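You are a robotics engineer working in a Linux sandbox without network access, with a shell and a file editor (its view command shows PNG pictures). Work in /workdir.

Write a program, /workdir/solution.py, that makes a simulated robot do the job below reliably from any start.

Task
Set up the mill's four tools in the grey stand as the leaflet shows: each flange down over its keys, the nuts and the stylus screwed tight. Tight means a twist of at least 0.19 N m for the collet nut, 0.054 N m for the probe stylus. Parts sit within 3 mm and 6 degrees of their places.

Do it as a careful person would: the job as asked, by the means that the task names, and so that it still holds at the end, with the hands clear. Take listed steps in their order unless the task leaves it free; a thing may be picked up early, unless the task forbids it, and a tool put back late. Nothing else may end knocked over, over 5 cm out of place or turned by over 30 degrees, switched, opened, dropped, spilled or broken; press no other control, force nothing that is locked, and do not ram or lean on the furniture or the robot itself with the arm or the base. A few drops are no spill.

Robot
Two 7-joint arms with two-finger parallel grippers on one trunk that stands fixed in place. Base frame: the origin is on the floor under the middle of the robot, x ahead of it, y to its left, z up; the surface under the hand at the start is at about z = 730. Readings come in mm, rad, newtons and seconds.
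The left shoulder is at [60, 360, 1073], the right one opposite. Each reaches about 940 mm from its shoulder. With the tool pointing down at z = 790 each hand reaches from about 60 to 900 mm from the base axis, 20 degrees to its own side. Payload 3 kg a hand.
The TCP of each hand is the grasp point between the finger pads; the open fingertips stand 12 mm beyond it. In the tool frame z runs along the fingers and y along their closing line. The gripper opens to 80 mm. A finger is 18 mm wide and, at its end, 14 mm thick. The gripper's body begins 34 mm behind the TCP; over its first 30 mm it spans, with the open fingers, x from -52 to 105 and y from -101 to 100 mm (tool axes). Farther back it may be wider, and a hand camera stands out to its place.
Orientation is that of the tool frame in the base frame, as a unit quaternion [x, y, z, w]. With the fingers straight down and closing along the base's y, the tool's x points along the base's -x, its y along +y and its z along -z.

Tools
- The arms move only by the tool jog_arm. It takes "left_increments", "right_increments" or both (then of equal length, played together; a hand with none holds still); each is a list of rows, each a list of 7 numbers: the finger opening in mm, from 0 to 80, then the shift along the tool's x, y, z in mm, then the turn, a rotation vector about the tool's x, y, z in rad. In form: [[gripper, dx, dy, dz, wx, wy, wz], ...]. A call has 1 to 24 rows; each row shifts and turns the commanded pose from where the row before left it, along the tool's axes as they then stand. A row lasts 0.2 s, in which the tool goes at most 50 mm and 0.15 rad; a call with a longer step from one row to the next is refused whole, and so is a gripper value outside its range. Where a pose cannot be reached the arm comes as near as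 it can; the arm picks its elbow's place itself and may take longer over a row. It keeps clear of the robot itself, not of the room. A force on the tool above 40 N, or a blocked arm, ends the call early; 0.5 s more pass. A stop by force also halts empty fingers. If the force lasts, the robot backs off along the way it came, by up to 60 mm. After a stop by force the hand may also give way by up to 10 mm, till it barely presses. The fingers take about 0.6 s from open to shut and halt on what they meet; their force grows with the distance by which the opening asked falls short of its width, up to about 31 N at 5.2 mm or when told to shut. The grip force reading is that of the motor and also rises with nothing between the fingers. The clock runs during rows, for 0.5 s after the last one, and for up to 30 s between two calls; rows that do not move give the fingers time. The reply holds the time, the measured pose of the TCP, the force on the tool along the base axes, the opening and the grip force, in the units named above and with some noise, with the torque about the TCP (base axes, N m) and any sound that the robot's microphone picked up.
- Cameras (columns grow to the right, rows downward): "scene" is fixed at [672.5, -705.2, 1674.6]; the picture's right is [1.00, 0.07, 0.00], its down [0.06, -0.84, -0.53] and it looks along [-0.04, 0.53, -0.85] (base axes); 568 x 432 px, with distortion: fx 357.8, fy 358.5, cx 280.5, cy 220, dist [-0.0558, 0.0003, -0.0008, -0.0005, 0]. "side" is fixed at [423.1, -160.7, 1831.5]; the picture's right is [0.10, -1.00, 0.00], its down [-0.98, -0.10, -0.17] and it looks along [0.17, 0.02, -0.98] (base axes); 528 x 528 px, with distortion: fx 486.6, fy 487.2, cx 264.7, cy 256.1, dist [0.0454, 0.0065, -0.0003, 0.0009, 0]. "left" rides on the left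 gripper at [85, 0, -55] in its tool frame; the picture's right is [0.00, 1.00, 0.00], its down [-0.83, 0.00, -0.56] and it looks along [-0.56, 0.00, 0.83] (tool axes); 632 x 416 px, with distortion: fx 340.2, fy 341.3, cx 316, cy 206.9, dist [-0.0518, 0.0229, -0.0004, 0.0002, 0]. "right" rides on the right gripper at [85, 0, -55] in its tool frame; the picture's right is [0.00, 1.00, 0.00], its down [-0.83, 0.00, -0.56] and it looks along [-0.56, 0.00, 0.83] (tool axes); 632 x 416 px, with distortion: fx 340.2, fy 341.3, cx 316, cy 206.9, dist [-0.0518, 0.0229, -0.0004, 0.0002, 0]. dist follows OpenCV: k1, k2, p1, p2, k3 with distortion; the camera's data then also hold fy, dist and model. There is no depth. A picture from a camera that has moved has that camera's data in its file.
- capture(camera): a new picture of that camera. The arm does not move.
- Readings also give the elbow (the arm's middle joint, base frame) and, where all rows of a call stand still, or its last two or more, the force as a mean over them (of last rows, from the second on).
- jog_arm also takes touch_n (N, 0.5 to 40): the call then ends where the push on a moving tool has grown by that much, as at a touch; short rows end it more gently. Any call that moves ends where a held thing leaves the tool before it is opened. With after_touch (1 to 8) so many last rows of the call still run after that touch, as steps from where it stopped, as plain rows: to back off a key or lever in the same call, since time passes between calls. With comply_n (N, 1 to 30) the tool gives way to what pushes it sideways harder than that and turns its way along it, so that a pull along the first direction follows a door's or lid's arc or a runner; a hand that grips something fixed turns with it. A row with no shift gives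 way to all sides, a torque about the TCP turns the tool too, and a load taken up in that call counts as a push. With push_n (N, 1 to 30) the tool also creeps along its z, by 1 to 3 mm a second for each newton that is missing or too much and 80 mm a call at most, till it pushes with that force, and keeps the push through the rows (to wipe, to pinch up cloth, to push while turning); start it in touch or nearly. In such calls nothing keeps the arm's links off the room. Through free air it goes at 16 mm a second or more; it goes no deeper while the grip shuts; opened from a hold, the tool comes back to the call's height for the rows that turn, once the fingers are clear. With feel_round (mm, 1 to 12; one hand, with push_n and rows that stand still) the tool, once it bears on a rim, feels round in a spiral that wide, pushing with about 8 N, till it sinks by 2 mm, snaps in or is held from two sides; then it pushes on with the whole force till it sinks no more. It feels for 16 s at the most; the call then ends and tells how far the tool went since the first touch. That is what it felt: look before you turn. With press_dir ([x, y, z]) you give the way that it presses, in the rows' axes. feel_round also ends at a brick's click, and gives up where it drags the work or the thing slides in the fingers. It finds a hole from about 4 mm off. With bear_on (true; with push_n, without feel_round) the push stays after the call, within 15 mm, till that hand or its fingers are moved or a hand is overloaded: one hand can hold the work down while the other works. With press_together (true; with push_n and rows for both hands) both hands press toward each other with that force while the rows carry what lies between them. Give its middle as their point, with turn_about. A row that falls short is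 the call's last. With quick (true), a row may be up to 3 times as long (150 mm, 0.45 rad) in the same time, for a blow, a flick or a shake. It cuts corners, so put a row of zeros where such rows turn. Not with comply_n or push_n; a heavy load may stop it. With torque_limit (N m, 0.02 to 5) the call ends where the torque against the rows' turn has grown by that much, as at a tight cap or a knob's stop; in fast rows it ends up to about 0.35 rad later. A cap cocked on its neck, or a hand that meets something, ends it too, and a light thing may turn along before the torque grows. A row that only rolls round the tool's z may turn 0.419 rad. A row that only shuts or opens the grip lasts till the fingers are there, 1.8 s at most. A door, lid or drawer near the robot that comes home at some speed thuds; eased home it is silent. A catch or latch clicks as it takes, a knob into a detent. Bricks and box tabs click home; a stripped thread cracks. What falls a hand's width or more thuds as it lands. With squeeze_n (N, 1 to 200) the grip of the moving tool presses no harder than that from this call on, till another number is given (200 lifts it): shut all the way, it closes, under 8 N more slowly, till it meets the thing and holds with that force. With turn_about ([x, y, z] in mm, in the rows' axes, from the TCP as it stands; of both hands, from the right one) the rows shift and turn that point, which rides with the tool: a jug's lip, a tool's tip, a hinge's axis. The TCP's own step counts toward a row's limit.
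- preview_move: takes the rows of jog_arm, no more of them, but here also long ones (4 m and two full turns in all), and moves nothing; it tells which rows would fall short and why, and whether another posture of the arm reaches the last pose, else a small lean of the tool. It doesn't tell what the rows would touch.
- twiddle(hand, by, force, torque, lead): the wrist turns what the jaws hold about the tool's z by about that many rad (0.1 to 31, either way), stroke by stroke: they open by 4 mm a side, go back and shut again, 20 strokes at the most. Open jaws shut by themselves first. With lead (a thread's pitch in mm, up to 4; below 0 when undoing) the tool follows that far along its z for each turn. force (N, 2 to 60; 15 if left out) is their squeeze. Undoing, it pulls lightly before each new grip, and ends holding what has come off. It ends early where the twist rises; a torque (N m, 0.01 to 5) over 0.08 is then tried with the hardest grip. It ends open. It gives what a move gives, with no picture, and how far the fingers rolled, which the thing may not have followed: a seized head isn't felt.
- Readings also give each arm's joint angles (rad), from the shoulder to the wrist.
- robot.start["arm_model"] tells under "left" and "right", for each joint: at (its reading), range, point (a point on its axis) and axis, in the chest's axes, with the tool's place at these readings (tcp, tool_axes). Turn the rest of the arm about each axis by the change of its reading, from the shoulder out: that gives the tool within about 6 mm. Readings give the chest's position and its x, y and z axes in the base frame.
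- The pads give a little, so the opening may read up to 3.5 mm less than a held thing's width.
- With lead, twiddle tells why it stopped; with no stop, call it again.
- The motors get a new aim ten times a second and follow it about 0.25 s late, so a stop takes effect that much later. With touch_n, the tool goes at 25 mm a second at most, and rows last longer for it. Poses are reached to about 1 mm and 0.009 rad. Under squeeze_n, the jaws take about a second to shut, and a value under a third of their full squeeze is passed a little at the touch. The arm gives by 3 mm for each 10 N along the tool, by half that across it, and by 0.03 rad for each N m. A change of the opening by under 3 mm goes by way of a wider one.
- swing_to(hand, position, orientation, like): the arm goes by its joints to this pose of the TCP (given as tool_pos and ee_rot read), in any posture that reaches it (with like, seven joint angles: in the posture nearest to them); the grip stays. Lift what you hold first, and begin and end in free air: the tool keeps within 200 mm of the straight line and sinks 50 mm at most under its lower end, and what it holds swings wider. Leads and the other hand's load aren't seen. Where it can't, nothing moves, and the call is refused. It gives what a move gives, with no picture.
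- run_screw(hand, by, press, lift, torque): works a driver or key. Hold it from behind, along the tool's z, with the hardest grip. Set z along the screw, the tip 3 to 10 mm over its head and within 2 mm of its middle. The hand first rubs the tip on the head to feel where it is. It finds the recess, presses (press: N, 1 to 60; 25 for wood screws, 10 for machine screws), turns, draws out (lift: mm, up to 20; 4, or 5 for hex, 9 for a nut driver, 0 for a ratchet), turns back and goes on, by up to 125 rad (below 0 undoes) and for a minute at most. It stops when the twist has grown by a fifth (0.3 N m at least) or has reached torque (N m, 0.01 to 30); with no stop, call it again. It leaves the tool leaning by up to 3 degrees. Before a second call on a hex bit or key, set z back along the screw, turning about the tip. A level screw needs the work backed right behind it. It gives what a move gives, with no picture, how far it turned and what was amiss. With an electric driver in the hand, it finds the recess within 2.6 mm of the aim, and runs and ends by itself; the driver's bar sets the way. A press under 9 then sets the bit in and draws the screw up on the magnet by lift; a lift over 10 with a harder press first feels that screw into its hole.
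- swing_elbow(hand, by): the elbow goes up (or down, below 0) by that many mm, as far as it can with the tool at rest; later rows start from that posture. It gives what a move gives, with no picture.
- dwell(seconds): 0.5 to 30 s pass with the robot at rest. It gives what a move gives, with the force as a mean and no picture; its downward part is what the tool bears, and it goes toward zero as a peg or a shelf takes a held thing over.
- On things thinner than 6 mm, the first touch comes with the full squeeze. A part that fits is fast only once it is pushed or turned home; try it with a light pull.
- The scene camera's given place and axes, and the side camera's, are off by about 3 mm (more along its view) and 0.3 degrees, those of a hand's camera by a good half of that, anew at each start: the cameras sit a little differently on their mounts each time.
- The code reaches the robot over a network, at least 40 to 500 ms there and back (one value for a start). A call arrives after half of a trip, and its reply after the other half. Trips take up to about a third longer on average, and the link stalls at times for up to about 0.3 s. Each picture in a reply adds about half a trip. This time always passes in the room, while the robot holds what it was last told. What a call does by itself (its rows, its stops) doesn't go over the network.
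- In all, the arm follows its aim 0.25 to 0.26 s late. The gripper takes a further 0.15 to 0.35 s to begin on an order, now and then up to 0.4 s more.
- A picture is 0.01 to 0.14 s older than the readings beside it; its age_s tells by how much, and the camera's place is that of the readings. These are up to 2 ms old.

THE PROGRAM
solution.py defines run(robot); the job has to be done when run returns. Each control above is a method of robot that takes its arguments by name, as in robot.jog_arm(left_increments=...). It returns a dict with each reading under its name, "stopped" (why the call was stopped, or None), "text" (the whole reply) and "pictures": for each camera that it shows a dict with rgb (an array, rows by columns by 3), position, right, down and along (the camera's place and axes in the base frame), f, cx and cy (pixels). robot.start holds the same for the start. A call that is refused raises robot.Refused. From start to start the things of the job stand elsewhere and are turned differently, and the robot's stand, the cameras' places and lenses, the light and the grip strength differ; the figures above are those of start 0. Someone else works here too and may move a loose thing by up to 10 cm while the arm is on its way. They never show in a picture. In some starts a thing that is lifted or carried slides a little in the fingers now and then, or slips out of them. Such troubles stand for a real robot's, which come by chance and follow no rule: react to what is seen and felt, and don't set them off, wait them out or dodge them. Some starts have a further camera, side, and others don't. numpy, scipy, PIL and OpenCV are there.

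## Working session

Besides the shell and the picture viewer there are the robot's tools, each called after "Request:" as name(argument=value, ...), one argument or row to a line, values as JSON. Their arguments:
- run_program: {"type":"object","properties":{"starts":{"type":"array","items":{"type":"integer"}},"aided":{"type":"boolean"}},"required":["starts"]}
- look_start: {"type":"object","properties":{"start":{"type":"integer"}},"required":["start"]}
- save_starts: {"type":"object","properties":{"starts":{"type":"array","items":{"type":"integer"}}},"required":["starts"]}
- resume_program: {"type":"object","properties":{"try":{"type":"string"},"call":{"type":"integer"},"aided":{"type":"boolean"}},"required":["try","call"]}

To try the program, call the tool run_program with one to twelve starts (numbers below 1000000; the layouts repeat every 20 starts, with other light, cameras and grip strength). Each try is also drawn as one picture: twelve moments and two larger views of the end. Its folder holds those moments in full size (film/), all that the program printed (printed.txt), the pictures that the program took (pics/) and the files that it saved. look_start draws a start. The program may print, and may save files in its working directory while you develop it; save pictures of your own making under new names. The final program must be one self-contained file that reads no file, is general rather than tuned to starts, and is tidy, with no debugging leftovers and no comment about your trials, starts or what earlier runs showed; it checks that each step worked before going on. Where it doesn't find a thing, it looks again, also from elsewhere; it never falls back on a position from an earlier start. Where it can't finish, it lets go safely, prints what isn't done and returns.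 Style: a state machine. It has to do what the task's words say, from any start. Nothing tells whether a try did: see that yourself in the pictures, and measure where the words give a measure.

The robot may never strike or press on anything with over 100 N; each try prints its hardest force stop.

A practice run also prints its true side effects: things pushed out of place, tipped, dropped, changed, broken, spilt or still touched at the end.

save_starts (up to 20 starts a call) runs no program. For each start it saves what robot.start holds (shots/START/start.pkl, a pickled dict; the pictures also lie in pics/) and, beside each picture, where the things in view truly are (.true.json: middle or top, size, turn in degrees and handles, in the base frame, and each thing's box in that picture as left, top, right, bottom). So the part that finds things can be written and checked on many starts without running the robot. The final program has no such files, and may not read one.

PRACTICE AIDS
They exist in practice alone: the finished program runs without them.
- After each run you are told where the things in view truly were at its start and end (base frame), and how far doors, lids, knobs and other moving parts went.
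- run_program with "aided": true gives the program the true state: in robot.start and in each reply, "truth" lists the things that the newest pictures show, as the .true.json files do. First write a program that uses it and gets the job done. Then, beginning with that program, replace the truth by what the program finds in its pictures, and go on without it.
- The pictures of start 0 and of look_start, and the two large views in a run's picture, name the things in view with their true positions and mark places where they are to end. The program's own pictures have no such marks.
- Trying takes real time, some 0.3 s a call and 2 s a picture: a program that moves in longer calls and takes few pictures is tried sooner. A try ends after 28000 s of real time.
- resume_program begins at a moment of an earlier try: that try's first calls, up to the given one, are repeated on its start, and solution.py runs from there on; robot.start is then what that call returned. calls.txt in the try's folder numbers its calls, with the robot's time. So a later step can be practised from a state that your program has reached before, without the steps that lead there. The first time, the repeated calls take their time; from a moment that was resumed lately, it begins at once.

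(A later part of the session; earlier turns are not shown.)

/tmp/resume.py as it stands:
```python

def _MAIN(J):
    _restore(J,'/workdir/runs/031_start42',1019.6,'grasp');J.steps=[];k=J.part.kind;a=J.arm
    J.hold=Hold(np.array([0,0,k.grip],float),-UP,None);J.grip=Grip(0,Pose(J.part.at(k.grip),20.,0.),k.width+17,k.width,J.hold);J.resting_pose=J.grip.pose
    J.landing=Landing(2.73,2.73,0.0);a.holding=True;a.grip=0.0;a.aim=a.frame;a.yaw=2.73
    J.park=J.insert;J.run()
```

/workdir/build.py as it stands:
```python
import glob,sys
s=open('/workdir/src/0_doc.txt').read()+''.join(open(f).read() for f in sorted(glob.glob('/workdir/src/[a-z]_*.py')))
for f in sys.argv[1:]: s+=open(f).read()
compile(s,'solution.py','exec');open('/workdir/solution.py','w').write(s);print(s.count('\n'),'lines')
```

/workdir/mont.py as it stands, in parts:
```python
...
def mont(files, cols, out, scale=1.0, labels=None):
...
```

View /workdir/runs/035_start110/film.png

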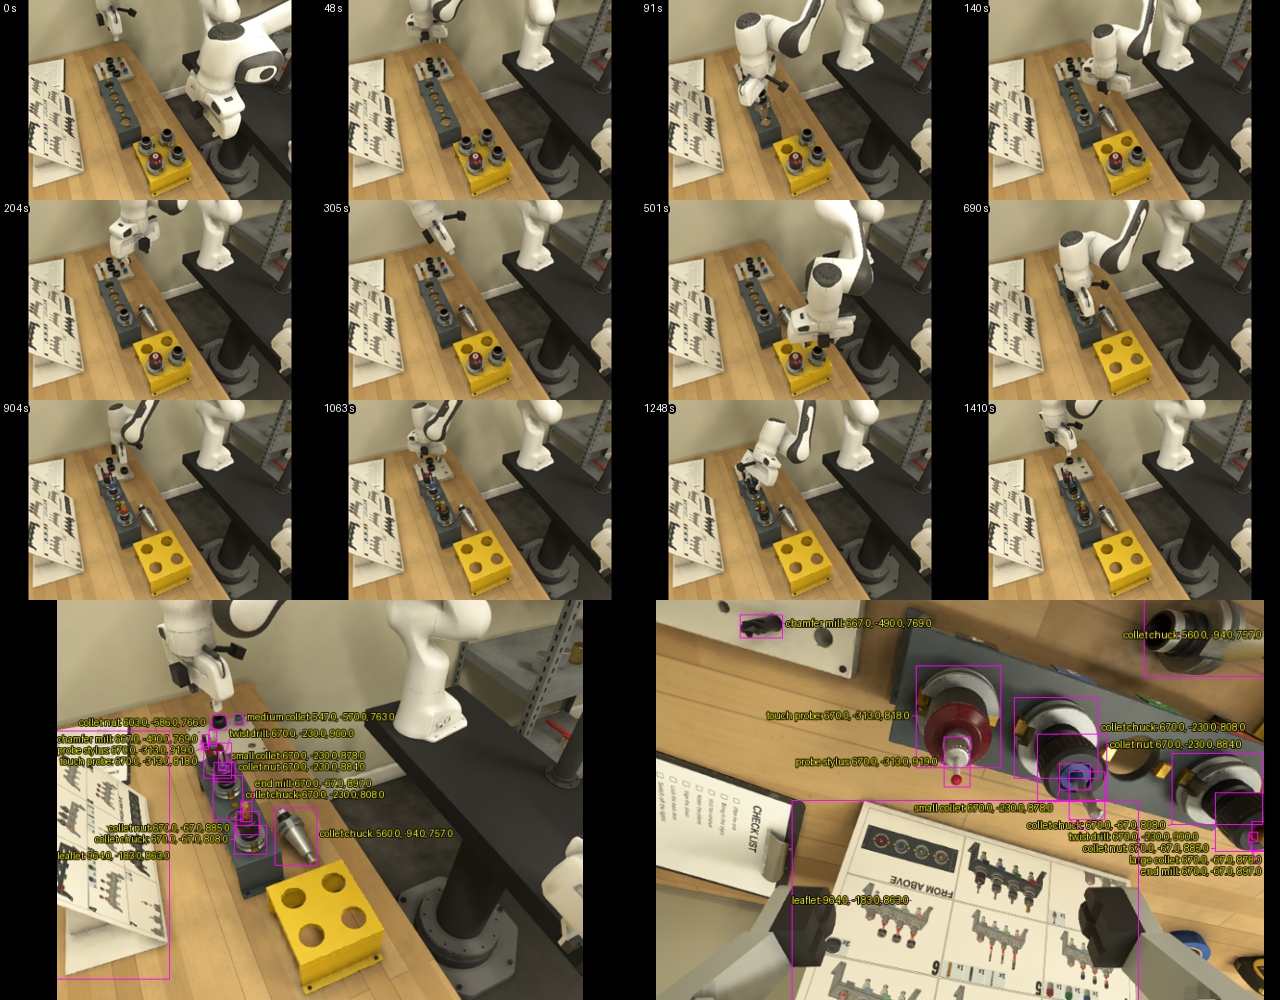

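```bash
cd /workdir && cat debug.py res.sh mont.py; ls runs/035_start110/film
```

```text
# ======== debug
import json as _json, pickle as _pickle, time as _time, traceback as _tb
np.set_printoptions(suppress=True, linewidth=220, precision=1)
_LOG=[];_CALLS=[];_PICS=[]
_NAMES={'chuck':'chuck','probe':'touch probe','red collet':'large','green collet':'medium','blue collet':'small','end mill':'end mill','chamfer mill':'chamfer','drill':'drill','nut':'nut','stylus':'stylus'}
def _log(*a):
    _LOG.append(' '.join(str(x) for x in a))
class _Proxy:
    def __init__(s,r): s._r=r;s.start=r.start;s.Refused=r.Refused;s.clock=0;s.truth=[];s.n=0;s.last=r.start
    def __getattr__(s,name):
        f=getattr(s._r,name)
        def call(**k):
            try: r=f(**k)
            except s._r.Refused as e:
                _log('   REFUSED',name,e);_CALLS.append((name,k,str(e)));raise
            s.n+=1
            c=dict(r);c['pictures']={n:{a:b for a,b in p.items() if a!='rgb'} for n,p in (r.get('pictures') or {}).items()}
            _CALLS.append((name,k,c));s.clock=r.get('clock',s.clock)
            if 'right_tool_pos' in r: s.last=r
            if name=='capture':
                s.truth=r.get('truth') or []
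                _PICS.append(dict(name=str(len(_PICS)),tool=list(map(float,s.last['right_tool_pos'])),rot=list(map(float,s.last['right_ee_rot'])),opening=s.last['right_opening'],truth=s.truth))
                _log('   %6.1f #%d picture %d'%(s.clock,s.n,len(_PICS)-1))
            elif name=='preview_move':
                if 'fall short' in r['text']: _log('   preview',r['text'][:200].replace('\n',' | '))
            elif 'left_increments' not in k:
                ex=[l[:110] for l in r['text'].split('\n') if not l.startswith(('clock','left_','right_','chest','left joints','right joints','stops so far','truth'))]
                A=Rotation.from_quat(r['right_ee_rot']).as_matrix().T
                _log('   %6.1f #%d'%(s.clock,s.n),len(k.get('right_increments',[])),{a:b for a,b in k.items() if a not in('right_increments','turn_about','press_dir')} or '',np.array(r['right_tool_pos']),'yaw %.0f p %.0f'%(bearing(A[1])-90,math.degrees(math.atan2(-A[0,2],-A[2,2])))+(' r %.0f'%math.degrees(math.asin(A[1,2])) if abs(A[1,2])>0.03 else ''),'F',r['right_force'],'Tz',r['right_ft_torque'][2],'op',r['right_opening'],'j7',r['right_joint angles'][6],ex or '')
            return r
        return call
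def _wrap(name,after=None):
    f=getattr(Job,name)
    @functools.wraps(f)
    def g(s,*a,**k):
        if not after: _log('%6.1f #%d STATE'%(s.robot.clock,s.robot.n),name,s.part and (s.part.kind.name,s.part.pocket),'att',s.attempts)
        if name in('choose','locate','grasp','search','screw') and not s.arm.holding: _snap(s,name)
        t=_time.process_time()
        try: r=f(s,*a,**k)
        except Exception as e:
            if not after: _log('  TROUBLE',repr(e))
            raise
        if after: after(s,r,*a)
        if _time.process_time()-t>5: _log('  cpu',name,round(_time.process_time()-t,1))
        return r
    setattr(Job,name,g)
_SNAPS=[];_REFS=[]
def _plain(v):
    return (type(v).__name__,[_plain(x) for x in v]) if isinstance(v,tuple) and hasattr(v,'_fields') else ('',v)
def _unplain(v): return globals()[v[0]](*[_unplain(x) for x in v[1]]) if v[0] else v[1]
def _snap(s,name):
    W=s.world
    if len(_REFS)!=len(s.references): _REFS[:]=[(tuple(p),{k:_plain(x) for k,x in vars(v).items() if k not in('camera','cache','heeded')}) for p,v in s.references]
    _SNAPS.append(_pickle.dumps(dict(nrefs=len(s.references),under=s.looked_under,state=name,clock=s.robot.clock,camera=vars(s.camera),holes=W.holes,bench=W.bench,fx=[tuple(f.frame) for f in(W.stand,W.rack,W.tray)],
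        parts=[{k:v for k,v in vars(p).items() if k not in('kind','solid')} for p in W.parts],steps=[LEAFLET.index(x) for x in s.steps],
        part=s.part and W.parts.index(s.part),leads=[tuple(l) for l in s.leads],arm=(_plain(s.arm.aim),s.arm.yaw,s.arm.grip))))
def _restore(s,path,clock,state=None):
    refs,snaps=_pickle.load(open(path+'/snaps.pkl','rb'));snaps=[_pickle.loads(x) for x in snaps]
    d=[x for x in snaps if abs(x['clock']-clock)<0.06 and state in(None,x['state'])][0];W=s.world
    vars(s.camera).update(d['camera']);W.bench=d['bench'];W.holes=d.get('holes',[])
    for f,x in zip((W.stand,W.rack,W.tray),d['fx']): f.frame=Frame(*x)
    for p,x in zip(W.parts,d['parts']): vars(p).update(x)
    s.steps=[LEAFLET[i] for i in d['steps']];s.part=None if d['part'] is None else W.parts[d['part']];s.leads=[Sighting(*l) for l in d['leads']]
    s.arm.aim,s.arm.yaw,s.arm.grip=_unplain(d['arm'][0]),*d['arm'][1:]
    s.looked_under=d.get('under',True)
    for p,x in refs[-d.get('nrefs',0):]:
        v=View.__new__(View);vars(v).update({k:_unplain(y) for k,y in x.items()});v.camera=s.camera;v.cache={};v.heeded=np.ones(v.clear.shape,np.float32);s.references.append((Pose(*p),v))
    return getattr(s,d['state'])
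def _true(s,c):
    T=[x for x in s.robot.truth if _NAMES[s.part.kind.name] in x['name']]
    if not T: return ''
    x=min(T,key=lambda x:np.linalg.norm(np.array(x['centre'])-c));return 'TRUE %s yaw %s tilt %s z %s'%(x['centre'],x['yaw'],x['tilt'],x['foot_top_z'])
def _seen(s,r,*a):
    p=s.part;c=p.at(p.solid.length/2);_log('  SEEN',r,'centre',c,'foot z %.1f tilt %.1f bearing %.0f'%(p.foot[2],tilt(p.axis),bearing(p.axis)),'slot',p.slot,_true(s,c))
def _held(s,r):
    f=to_base(s.arm.frame,s.hold.foot);c=f+s.hold.axis@s.arm.frame.axes*s.part.solid.length/2;_log('  HELD',s.hold.foot,'pitch %.1f'%s.hold.pitch,'foot',f,'centre',c,_true(s,c))
for _n in 'park start_over survey calibrate take_stock look_under choose locate search judge grasp lift carry insert stand_aside set_down screw straighten follow_lead recover give_up finish'.split():
    if hasattr(Job,_n): _wrap(_n)
_wrap('locate',lambda s,r:_seen(s,'%s %.2f'%(r.__name__,_LAST[0].score if _LAST[0] else 0)));_wrap('check_hold',lambda s,r,*a:_held(s,r))
_LAST=[None];_cl0=World.close_look
def _cl(s,p,v,*a): _LAST[0]=_cl0(s,p,v,*a);return _LAST[0]
World.close_look=_cl
_wrap('plan_grip',lambda s,r:_log('  GRIP',r[0].pose,'op',r[0].opening,'merit %.1f'%r[0].merit,'hold',r[0].hold,r[1],'' if r[1] else r[2]))
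_wrap('lay_here',lambda s,r:_log('  LAID',r))
_wrap('plan_strokes',lambda s,r,*a:_log('  STROKES',r))
_wrap('entered',lambda s,r,c:_log('  entered',r,c,'height %.1f'%s.height()))
_wrap('calibrate',lambda s,r:_log('  CAL bench %.1f'%s.world.bench,[f.frame.place for f in s.world.fixtures],s.camera.mount*[1,1,1,1e3,1e3,1e3],s.camera.offset))
_wrap('take_stock',lambda s,r:_log('  STOCK',[(p.kind.name,p.foot) for p in s.world.parts]))
_wrap('search',lambda s,r:_log('  LEADS',s.part.foot,[(round(l.score,2),l.foot+l.axis*s.part.solid.length/2,round(tilt(l.axis))) for l in s.leads]))
def run(robot):
    P=_Proxy(robot);J=Job(P)
    try: _MAIN(J)
    except Exception: _log(_tb.format_exc());print(_tb.format_exc())
    finally:
        print('clock',P.clock,'calls',P.n,'pictures',len(_PICS))
        open('log.txt','w').write('\n'.join(_LOG)+'\n');_json.dump(_PICS,open('log.json','w'))
        _pickle.dump((_REFS,_SNAPS),open('snaps.pkl','wb'))
        _pickle.dump(({k:v for k,v in robot.start.items() if k!='pictures'},_CALLS),open('calls.pkl','wb'))
def _MAIN(J): J.run()
#!/bin/bash
# res.sh run clock state [more_steps] [extra.py] : builds a solution that resumes there
cat > /tmp/resume.py <<EOT

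def _MAIN(J):
    first=_restore(J,'/workdir/runs/$1',$2,'$3');J.steps=J.steps[:${4:-0}]
    J.park=first;J.run()
EOT
python build.py debug.py $5 /tmp/resume.py
grep "STATE $3" runs/$1/log.txt | grep "^ *$2 "
import sys, cv2, numpy as np
def mont(files, cols, out, scale=1.0, labels=None):
    ims=[cv2.imread(f) if isinstance(f,str) else f for f in files]
    ims=[cv2.resize(i,None,fx=scale,fy=scale,interpolation=cv2.INTER_CUBIC if scale>1 else cv2.INTER_AREA) for i in ims]
    h=max(i.shape[0] for i in ims); w=max(i.shape[1] for i in ims)
    rows=(len(ims)+cols-1)//cols
    M=np.zeros((rows*h,cols*w,3),np.uint8)
    for k,i in enumerate(ims):
        r,c=divmod(k,cols); M[r*h:r*h+i.shape[0],c*w:c*w+i.shape[1]]=i
        if labels: cv2.putText(M,str(labels[k]),(c*w+4,r*h+16),cv2.FONT_HERSHEY_SIMPLEX,0.5,(0,255,255),1)
    cv2.imwrite(out,M)
import pickle
def P(run,name): return pickle.load(open(f'runs/{run}/{name}.pkl','rb'))
def I(run,name,rot=True):
    im=P(run,name)['rgb'][:,:,::-1]
    return np.ascontiguousarray(im[::-1,::-1] if rot else im)
00_0s.png
01_48s.png
02_91s.png
03_140s.png
04_204s.png
05_305s.png
06_501s.png
07_690s.png
08_904s.png
09_1063s.png
10_1248s.png
11_1410s.png
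```

```bash
cd /workdir && ls src; cat src/g_*.py
```

```text
0_doc.txt
a_geometry.py
b_models.py
c_pictures.py
d_finding.py
e_world.py
f_arm.py
g_plans.py
h_job.py


# ---------------------------------------------------------------- plans

PEERING = 13.0      # the pitch for looking under the stand; much more would turn the wrist over


def taut(way):
    """The corners, after the first pose, of a string drawn tight over these evenly spaced poses."""
    heights = np.array([pose.place[2] for pose in way])
    excess = heights - np.linspace(heights[0], heights[-1], len(way))
    peak = excess.argmax()
    return taut(way[:peak + 1]) + taut(way[peak:]) if excess[peak] > 2 else way[-1:]


def route(start, goals, relief, opening, load=None):
    """The corners of the shortest way over the goals that keeps 15 mm above the relief, and on to the last goal."""
    corners = [start]
    for goal in goals:
        way = [relief.above(pose, opening, 15, load) for pose in corners[-1:] + between(corners[-1], goal, 8, 5)]
        corners += way[:1] + taut(way)
    return corners[1:] + goals[-1:]


def viewpoint(point, yaw, distance, pitch=0.0):
    """The pose from which the camera has the point in the middle of its picture."""
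    pose = Pose(point, yaw, pitch)
    return pose.shifted(-(CAMERA_PLACE + distance * CAMERA_AXIS) @ pose.axes)


def viewpoints(part, world, yaw):
    """Two close poses, the first near the given yaw, that show the part from different sides."""
    point, radius, relief = part.middle, part.solid.radius, world.relief()
    turns, pitch, roomy, options = steps(*yaw_range(point), 15), 0.0, relief.widened(12), []
    if world.stand.shelters(point):
        turns, pitch = bearing(world.stand.frame.axes[1]) + np.array([-38, 38]), PEERING
    nearest = 155 + 1.2 * max(0.0, part.skin(3)[:, 2].max() - point[2] - 40)
    for turn in turns:
        for extra in range(0, 300, 15):
            pose = viewpoint(point, turn, nearest + extra, pitch)
            if roomy.room(pose, 80) > 15:
                break
        blocked = relief.obstruction(point, radius, to_base(pose, CAMERA_PLACE))
        options.append((2 * extra + 1000 * bool(blocked) + 10 * blocked + 5000 * (not in_reach(pose.place, 25)), pose))
    first = min(options, key=lambda option: option[0] + abs(option[1].yaw - yaw))[1]
    others = [option for option in options if 70 < abs(option[1].yaw - first.yaw) < 150]
    return first, min(others, key=lambda option: option[0] + abs(option[1].yaw - first.yaw) + abs(option[1].yaw) / 4)[1]


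class Hold(namedtuple("Hold", "foot axis slot")):
    """Where a held part is in the tool's frame; `slot` is the bearing of its slots less the hand's yaw."""

    @classmethod
    def of(cls, hand, foot, axis, slot=None):
        """The fingers centre the part and turn it square to their closing line, unless it lies along that."""
        foot, axis = to_local(hand, foot), hand.axes @ axis
        if abs(axis[1]) > 0.99:
            return cls(foot, axis, slot)
        height, square = -foot @ axis, unit(axis * [1, 0, 1])
        return cls((foot + height * axis) * [1, 0, 1] - height * square, square, slot)

    @property
    def pitch(self):
        """The pitch of the hand that stands the part upright."""
        pitch = math.degrees(math.atan2(-self.axis[0], -self.axis[2]))
        return pitch if abs(pitch) > 1.5 else 0.0

    def pose(self, foot, yaw, pitch=None):
        pose = Pose(foot, yaw, self.pitch if pitch is None else pitch)
        return pose.shifted(-self.foot @ pose.axes)

    def sighting(self, hand):
        return Sighting(0.0, to_base(hand, self.foot), self.axis @ hand.axes, -1)

    def swung(self, degrees):
        """The hold after the part has swung round the line between the pads."""
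        pivot, turn = self.foot + self.axis * ((PAD - self.foot) @ self.axis), turned([0, math.radians(degrees), 0])
        return self._replace(foot=pivot + turn @ (self.foot - pivot), axis=turn @ self.axis)

    def skin(self, solid):
        return to_base(Frame(self.foot, frame_along(self.axis, (0, 1, 0))), solid.skin(3))


Grip = namedtuple("Grip", "merit pose opening width hold")


def attitude(pose):
    return round(pose.yaw / 25), round(pose.pitch / 10), round(pose.roll / 10)


def visit(pose):
    """The way down to the pose and up again."""
    return pose.raised(60), pose, pose.raised(60)


def accessible(grip, relief, stand):
    """Whether the open hand can slide in under the stand's plate to this grip, if it has to."""
    outside = grip.pose.shifted(stand.way_out(grip.pose, hand_skin(round(grip.opening))))
    return all(relief.room(pose, grip.opening) > 0 for pose in between(grip.pose, outside, 4))


def pad_chord(hold, span, slack=0.0):
    """How much of that span of the part's axis lies between the pads, or within `slack` mm of them."""
    points = hold.foot + np.arange(*span, 0.5)[:, None] * hold.axis
    return 0.5 * np.sum((np.abs(points - PAD)[:, ::2] < 9 + slack).all(1))


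def end_grips(part, relief, margin):
    """Grips from beyond the part's top, along its axis. They keep the fingers over a holder's slots or between them."""
    opening, axis = min(80, part.kind.width + 2 * margin + 3), part.axis
    yaws = bearing(axis) + 10 * np.arange(-45, 45) if part.slot is None else part.slot + 15 + 30 * np.arange(-18, 18)
    for yaw in turnable(yaws, part.foot):
        ahead, aside = -axis @ heading(yaw), -axis @ heading(yaw + 90)
        pitch, roll = np.degrees([math.atan2(ahead, math.hypot(aside, axis[2])), math.atan2(aside, axis[2])])
        pose = Pose(part.at(part.kind.grip), yaw, pitch, roll)
        if -50 <= pitch <= 30 and abs(roll) < 30 and relief.room(pose, opening) > 0.5:
            hold = Hold.of(pose, part.foot, axis, None if part.slot is None else part.slot - yaw)
            yield Grip(-0.5 * abs(roll) - 0.005 * abs(yaw - 20), pose, opening, part.kind.width, hold)


def side_grips(part, relief, margin):
    """Grips across the part's body. A holder that is lifted like this swings down."""
    kind, heavy = part.kind, part.kind in HOLDERS
    yaws = turnable(bearing(part.axis) + 8 * np.arange(-60, 60), part.foot)
    for yaw, roll in grid(yaws, (0, -15, 15, -25, 25) if heavy else [0]):
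        askew = abs(part.axis @ Pose(0, yaw, 0, roll).axes[1])
        opening = 80 if roll else min(80, kind.width + 2 * margin + 3)
        places = grid(np.arange(-55.0, 31.0, 5), steps(kind.body[0] + 3, kind.body[1] + 6 * (not heavy), 4))
        for pitch, height in places if askew < 0.15 else ():
            pose = Pose(part.at(height), yaw, pitch, roll)
            pose = pose.shifted(-5 * pose.axes[2])
            raised = max(0.0, 0.7 - relief.room(pose, opening))
            pose = pose.raised(raised)
            hold = Hold.of(pose, part.foot, part.axis)
            chord = pad_chord(hold, kind.body)
            if chord >= 5 and (raised < 3 or not heavy):
                if heavy:
                    hold = Hold.of(pose._replace(roll=0.0), part.at(height) - height * UP, UP)
                merit = (min(chord, 12) - 30 * askew - 0.005 * abs(yaw - 20) - 0.03 * abs(pitch) - 0.1 * abs(roll)
                         - 0.08 * abs(hold.pitch) - (0.4 if heavy else 0.05) * abs(height - np.mean(kind.body)))
                yield Grip(merit, pose, opening, kind.width, hold)


def flange_grips(part, relief, margin):
    """Grips on the rim of a lying holder's flange, closing along its axis: good only for laying it somewhere else."""
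    opening, lying = FLANGE_WIDTH + 2 * margin + 8, part.kind in HOLDERS and 60 < tilt(part.axis) < 120
    for yaw in turnable(bearing(part.axis) + 90 + 180 * np.arange(-3, 3), part.foot) if lying else ():
        roll = math.degrees(math.asin(part.axis[2] * np.sign(part.axis @ heading(yaw + 90))))
        for pitch in (-45.0, -30.0, -15.0, 0.0, 15.0, 30.0):
            pose = Pose(part.at(FLANGE_MIDDLE), yaw, pitch, roll)
            pose = pose.shifted(-36.5 * pose.axes[2])
            if relief.room(pose, opening) > 0.3:
                merit = -0.1 * abs(abs(pitch) - 30) - 0.005 * abs(yaw - 20)      # it tends to rest with a slot on top
                yield Grip(merit, pose, opening, FLANGE_WIDTH, Hold.of(pose, part.foot, part.axis))


def rough_grips(part, relief, margin):
    """Grips anywhere on a lying part, which may turn it as they close: good only for laying it somewhere else."""
    solid = part.solid
    for yaw in turnable(bearing(part.axis) + 10 * np.arange(-45, 45), part.foot) if 45 < tilt(part.axis) < 135 else ():
        askew = abs(part.axis @ heading(yaw + 90))
        for pitch, height in grid((-55, -48, -40, -20, 0, 15, 30), steps(2, solid.length - 2, solid.length / 12)):
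            pose = Pose(part.at(height), yaw, pitch)
            pose = pose.shifted(-5 * pose.axes[2])
            pose = pose.raised(max(0.0, 0.7 - relief.room(pose, 80)))
            hold = Hold.of(pose, part.foot, part.axis)
            if pad_chord(hold, (0, solid.length), 2) >= 5:
                merit = (min(pad_chord(hold, (0, solid.length)), 12) - 8 * askew - 0.03 * abs(pitch)
                         - 12 * abs(height / solid.length - 0.5))
                yield Grip(merit, pose, 80, None, hold)


def bite(pose, skin):
    """How far within the pads' edges the fingers meet the widest of the skin that lies near them."""
    x, y, z = (to_local(pose, skin) - PAD).T
    within = 9 - np.maximum(abs(x), abs(z))
    within, y = within[within > -3], y[within > -3]
    if not len(y) or np.ptp(y) < 7:
        return 0.0
    slack = 0.02 * np.ptp(y) + 0.1
    return min(within[y < y.min() + slack].max(), within[y > y.max() - slack].max())


def tip_grips(stand, part, relief, margin):
    """Grips with the fingertips of a low hand: good only for drawing a part out from under the stand."""
    inward, skin = bearing(stand.frame.axes[1]), part.skin(1)
    turns = np.r_[steps(-30, 30, 10), np.clip(wrap(bearing(part.axis) - inward, 180), -40, 40)]
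    yaws = turnable(inward + grid((-180, 180), turns).sum(1), part.foot)
    for yaw, pitch, back in grid(yaws, (-50, -55, -59, -62, -65), steps(4, 16, 3)):
        overhang = max(0.0, ((skin - part.middle) @ heading(yaw)).max() - 21)
        pose = Pose(part.middle + (overhang + back) * heading(yaw), yaw, pitch)
        opening = min(80, np.ptp(skin @ pose.axes[1]) + 2 * margin + 5)
        pose = pose.raised(max(0.0, 0.7 - relief.room(pose, opening)))
        if (depth := bite(pose, skin)) > 1.5:
            yield Grip(depth, pose, opening, None, Hold.of(pose, part.foot, part.axis))


class Landing(namedtuple("Landing", "yaw last_yaw short")):
    """The hand's yaw as it arrives and after turning the part, and by how much it stays too high."""

    @property
    def turns(self):
        return self.yaw != self.last_yaw


def shortfalls(relief, hold, foot, yaws, opening):
    """For each yaw: by how much the hand is kept from bringing the upright part's foot to this point."""
    return np.array([max(0.0, 1.8 - relief.room(hold.pose(foot, yaw), opening)) for yaw in yaws])


def sweep(relief, hold, foot, opening, allowed):
    """The widest turn that the hand can make round the upright part, at most `allowed` mm too high."""
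    yaws = steps(*yaw_range(foot), 4)
    short = shortfalls(relief, hold, foot, yaws, opening)
    runs, count = ndimage.label(short <= allowed)
    best = max((runs == run for run in range(1, count + 1)), default=None,
               key=lambda run: np.ptp(yaws[run]) - 0.2 * abs(yaws[run].mean()))
    if best is None or np.ptp(yaws[best]) < 45:
        return None
    return Landing(yaws[best].max(), yaws[best].min(), short[best].max())


def landings(relief, kind, hold, centre, key_bearing, opening):
    """Up to three ways in which the hand can bring a part, held like this, to its place; the handiest first."""
    foot, found = centre + kind.touch * UP, []
    if not (abs(hold.pitch) < 47 if kind.twist else -66 < hold.pitch < 92):
        return []
    if kind.twist:
        turn = sweep(relief, hold, foot, opening, 0.0)
        return [turn._replace(yaw=min(turn.yaw, turn.last_yaw + 120))] if turn else []
    yaws = steps(*yaw_range(centre), 10) if hold.slot is None else key_bearing - hold.slot + 180 * np.arange(-4, 5)
    yaws = turnable(yaws, centre)
    handy = bearing(centre - SHOULDER) + 180 * (hold.pitch < 0) if abs(hold.pitch) > 20 else 0.0
    short = shortfalls(relief, hold, foot, yaws, opening)
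    for k in np.argsort(short + 0.02 * np.abs(yaws - handy)):
        if short[k] < min(12, kind.caught - kind.touch - 1) and all(abs(yaws[k] - other.yaw) > 35 for other in found):
            found.append(Landing(yaws[k], yaws[k], short[k]))
    return found[:3]


def screwing_holds(kind):
    """The grips for turning a part that stands on its thread, the handiest first."""
    for pitch in (0.0, -35.0, -40.0, 40.0):
        pose = Pose(UP * (kind.body[1] - 4 if pitch else kind.grip), 0.0, pitch)
        yield Hold.of(pose.shifted(-8 * pose.axes[2]) if pitch else pose, np.zeros(3), UP)


def laying(relief, world, part, grip):
    """A pose that lays the gripped part on a free spot where it can be gripped well; None if there is none."""
    hold, opening, options = grip.hold, grip.opening, []
    pitch = grip.pose.pitch if hold.axis[1] else min((wrap(hold.pitch + side) for side in (-90, 90)), key=abs)
    load, middle = hold.skin(part.solid), hold.foot + hold.axis * part.solid.length / 2
    for pocket in (2, 3, 1) if -62 < pitch < 38 else ():
        spot = world.lane(world.stand.pocket(pocket), min(part.solid.length, 80))
        for yaw in steps(*yaw_range(spot), 15):
            pose = Pose(spot, yaw, float(np.clip(pitch, -55, 35)))
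            pose = pose.shifted(-middle @ pose.axes)
            pose = pose.raised(-relief.room(pose, opening, load))
            fall = to_base(pose, load)[:, 2].min() - world.bench
            backward = hold.axis @ pose.axes @ world.stand.frame.axes[1]
            if fall < 10:
                options.append((fall - 4 * abs(backward) + 2 * backward, fall, pose))
    for _, fall, pose in sorted(options, key=lambda option: option[0]):
        laid = Part(part.kind)
        laid.foot, laid.axis = to_base(pose, hold.foot) - fall * UP, hold.axis @ pose.axes
        if any(-66 < later.hold.pitch < 82 and not later.pose.roll for later in side_grips(laid, relief, 4)):
            return pose
    return None
```

```bash
cd /workdir && cp solution.py solution_035.py && cmp solution.py runs/035_start110/solution.py && python build.py debug.py && python - <<'E'
import glob,os
from mont import mont
fs=sorted(glob.glob('runs/035_start110/pics/*_right.png'))
print([os.path.basename(f)[:3] for f in fs[:45]])
sel=[f for f in fs if os.path.basename(f)[:3] in('098','100','114','116','142','144')]
mont(sel,2,'v/s110.png',1.0,[os.path.basename(f) for f in sel])
E
```

```text
2228 lines
['000', '003', '006', '008', '014', '017', '019', '022', '025', '027', '030', '032', '059', '061', '064', '066', '085', '087', '090', '092', '095', '098', '100', '114', '116', '130', '133', '135', '137', '139', '142', '144', '157', '160', '162', '164', '166', '169', '171', '173', '175', '188', '191', '193', '195']
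```

View /workdir/v/s110.png

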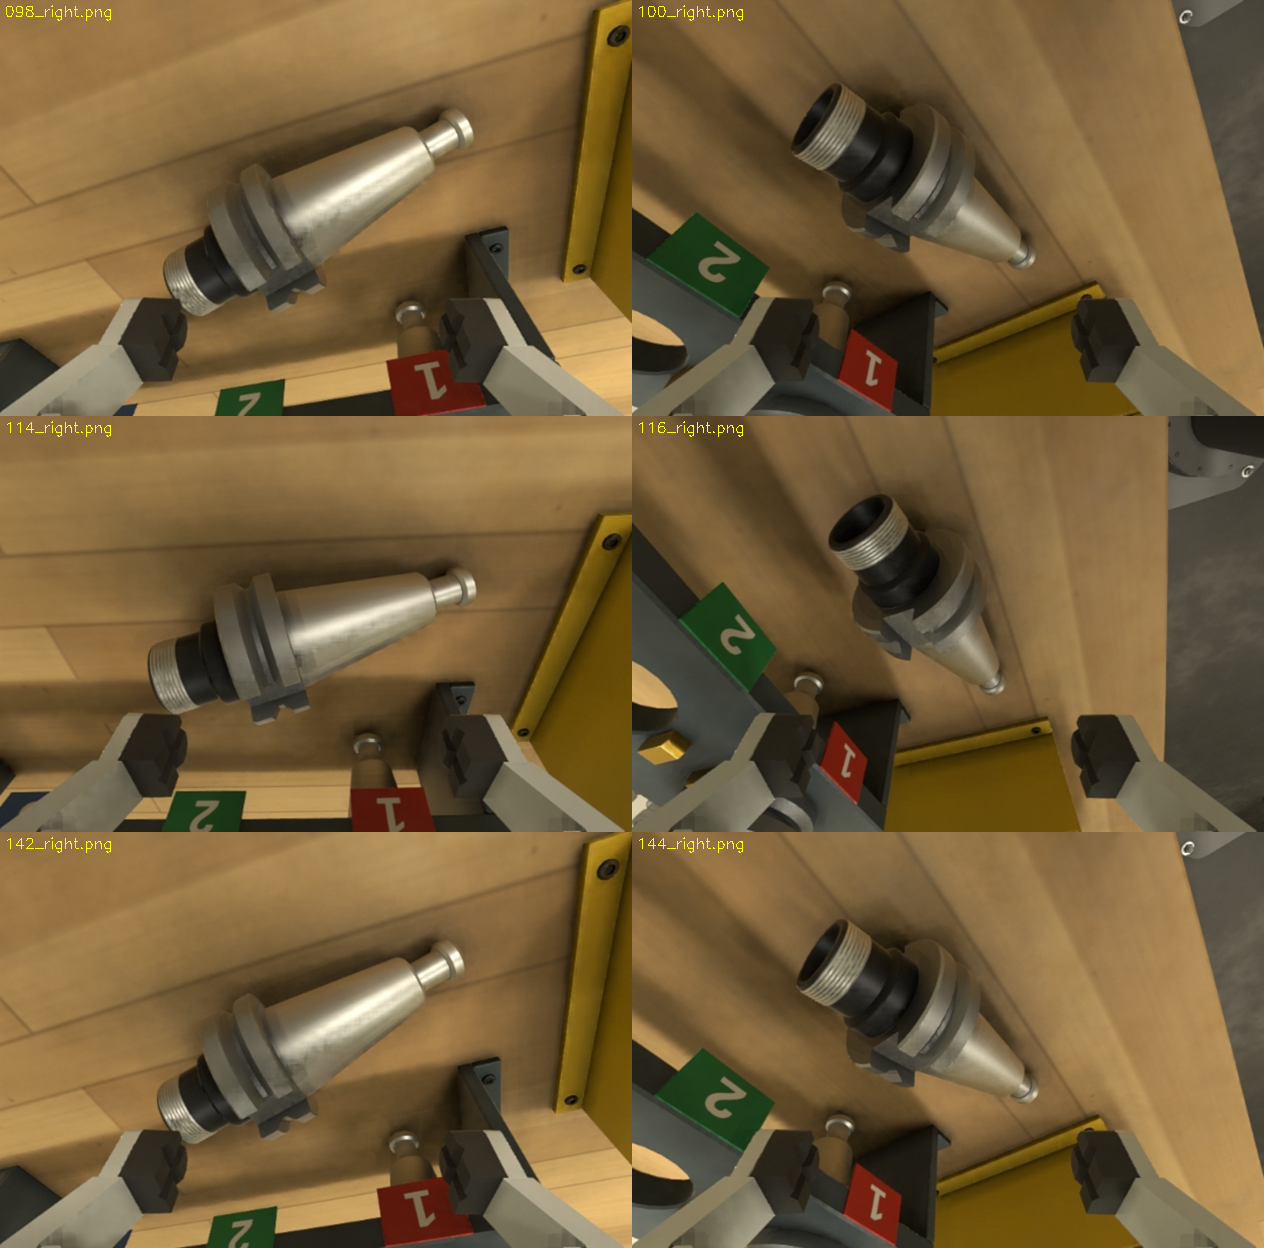

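Request:
run_program(
  starts=[110,105],
  aided=true,
)

```text
start 110: the program ran to its end; ended at 1497 s after 705 calls; force stops 0; side effects: none; picture: runs/036_start110/film.png
truly, at the start (base frame, mm): collet chuck middle [559.0, 173.0, 808.0], turned -65.0 degrees; large collet middle [547.0, -512.0, 763.0], turned -90.0 degrees; end mill middle [667.0, -446.0, 771.0], turned -90.0 degrees; collet chuck middle [559.0, 91.0, 808.0], turned -125.0 degrees; medium collet middle [547.0, -570.0, 763.0], turned -90.0 degrees; chamfer mill middle [667.0, -490.0, 769.0], turned -90.0 degrees; collet chuck middle [641.0, 91.0, 808.0], turned -30.0 degrees; small collet middle [547.0, -454.0, 763.0], turned -90.0 degrees; twist drill middle [667.0, -534.0, 774.0], turned -90.0 degrees; touch probe middle [641.0, 173.0, 818.0], turned -75.0 degrees; collet nut middle [601.0, -452.0, 766.0], turned -89.0 degrees; collet nut middle [612.0, -516.0, 766.0], turned -85.0 degrees; collet nut middle [603.0, -586.0, 766.0], turned -89.0 degrees; probe stylus middle [667.0, -578.0, 771.0], turned -90.0 degrees; toe strap middle [581.0, 433.0, 737.0], turned 3.0 degrees; setting block middle [730.0, 418.0, 748.0], turned 0.0 degrees
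truly, at the end (base frame, mm): collet chuck middle [670.0, -230.0, 808.0], turned -91.0 degrees; large collet middle [670.0, -66.0, 878.0], turned -108.0 degrees; end mill middle [670.0, -66.0, 897.0], turned -123.0 degrees; collet chuck middle [670.0, -148.0, 808.0], turned -91.0 degrees; medium collet middle [670.0, -148.0, 878.0], turned -108.0 degrees; chamfer mill middle [670.0, -148.0, 895.0], turned 61.0 degrees; collet chuck middle [670.0, -66.0, 808.0], turned -91.0 degrees; small collet middle [670.0, -230.0, 878.0], turned -119.0 degrees; twist drill middle [670.0, -230.0, 900.0], turned -104.0 degrees; touch probe middle [670.0, -312.0, 818.0], turned -91.0 degrees; collet nut middle [670.0, -66.0, 884.0], turned -95.0 degrees; collet nut middle [670.0, -148.0, 885.0], turned 17.0 degrees; collet nut middle [670.0, -230.0, 884.0], turned -144.0 degrees; probe stylus middle [670.0, -312.0, 919.0], turned -89.0 degrees; leaflet middle [964.0, -183.0, 863.0], turned -94.0 degrees; toe strap middle [581.0, 505.0, 737.0], turned -2.0 degrees
Trouble in lift (probe): it slipped out of the fingers
Trouble in grasp (nut): the fingers did not close on it
clock 1496.9 calls 705 pictures 84

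start 105: the program ran to its end; ended at 1243 s after 709 calls; force stops 0; side effects: none; picture: runs/036_start105/film.png
truly, at the start (base frame, mm): collet chuck middle [559.0, 173.0, 808.0], turned -65.0 degrees; large collet middle [547.0, -512.0, 763.0], turned -90.0 degrees; end mill middle [667.0, -446.0, 771.0], turned -90.0 degrees; collet chuck middle [559.0, 91.0, 808.0], turned -125.0 degrees; medium collet middle [547.0, -570.0, 763.0], turned -90.0 degrees; chamfer mill middle [667.0, -490.0, 769.0], turned -90.0 degrees; collet chuck middle [641.0, 91.0, 808.0], turned -30.0 degrees; small collet middle [547.0, -454.0, 763.0], turned -90.0 degrees; twist drill middle [667.0, -534.0, 774.0], turned -90.0 degrees; touch probe middle [641.0, 173.0, 818.0], turned -75.0 degrees; collet nut middle [611.0, -448.0, 766.0], turned -90.0 degrees; collet nut middle [613.0, -515.0, 766.0], turned -87.0 degrees; collet nut middle [607.0, -576.0, 766.0], turned -90.0 degrees; probe stylus middle [667.0, -578.0, 771.0], turned -90.0 degrees
truly, at the end (base frame, mm): collet chuck middle [670.0, -231.0, 808.0], turned -91.0 degrees; large collet middle [670.0, -66.0, 878.0], turned -112.0 degrees; end mill middle [670.0, -66.0, 897.0], turned -124.0 degrees; collet chuck middle [670.0, -149.0, 808.0], turned -91.0 degrees; medium collet middle [670.0, -150.0, 878.0], turned -91.0 degrees; chamfer mill middle [670.0, -150.0, 895.0], turned -113.0 degrees; collet chuck middle [670.0, -66.0, 808.0], turned -91.0 degrees; small collet middle [670.0, -231.0, 878.0], turned -112.0 degrees; twist drill middle [670.0, -231.0, 900.0], turned -113.0 degrees; touch probe middle [670.0, -313.0, 818.0], turned -91.0 degrees; collet nut middle [670.0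, -66.0, 884.0], turned -79.0 degrees; collet nut middle [670.0, -149.0, 884.0], turned 12.0 degrees; collet nut middle [670.0, -231.0, 884.0], turned -119.0 degrees; probe stylus middle [670.0, -313.0, 919.0], turned -146.0 degrees; toe strap middle [581.0, 505.0, 737.0], turned -2.0 degrees; leaflet middle [960.0, -155.0, 863.0], turned -79.0 degrees
Trouble in carry (chuck): it slipped out of the fingers
Trouble in carry (green collet): it slipped out of the fingers
clock 1243.0 calls 709 pictures 84
```

```bash
cd /workdir && grep STATE runs/036_start110/log.txt | head -24; sed -n 72,80p runs/035_start110/calls.txt
```

```text
   0.0 #0 STATE park None att 0
   2.2 #1 STATE survey None att 0
  10.1 #7 STATE calibrate None att 0
  40.2 #17 STATE take_stock None att 0
  52.9 #21 STATE choose None att 0
  52.9 #21 STATE locate ('chuck', 0) att 0
  65.6 #25 STATE judge ('chuck', 0) att 0
  65.6 #25 STATE grasp ('chuck', 0) att 1
  76.8 #31 STATE lift ('chuck', 0) att 1
  81.8 #32 STATE carry ('chuck', 0) att 1
  90.6 #34 STATE insert ('chuck', 0) att 1
 113.6 #46 STATE locate ('chuck', 0) att 1
 118.8 #50 STATE judge ('chuck', 0) att 1
 118.8 #50 STATE choose ('chuck', 0) att 1
 118.8 #50 STATE locate ('chuck', 1) att 0
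 126.2 #54 STATE judge ('chuck', 1) att 0
 126.2 #54 STATE grasp ('chuck', 1) att 1
 137.7 #60 STATE lift ('chuck', 1) att 1
 142.8 #61 STATE carry ('chuck', 1) att 1
 151.0 #63 STATE insert ('chuck', 1) att 1
 166.9 #72 STATE locate ('chuck', 1) att 1
 172.2 #76 STATE judge ('chuck', 1) att 1
 172.2 #76 STATE choose ('chuck', 1) att 1
 172.2 #76 STATE locate ('chuck', 2) att 0
72 162.9 s capture
73 166.2 s jog_arm
74 166.6 s capture
75 180.7 s jog_arm
76 181.2 s capture
77 185.4 s jog_arm
78 185.8 s capture
79 189.8 s preview_move
80 192.8 s jog_arm
```

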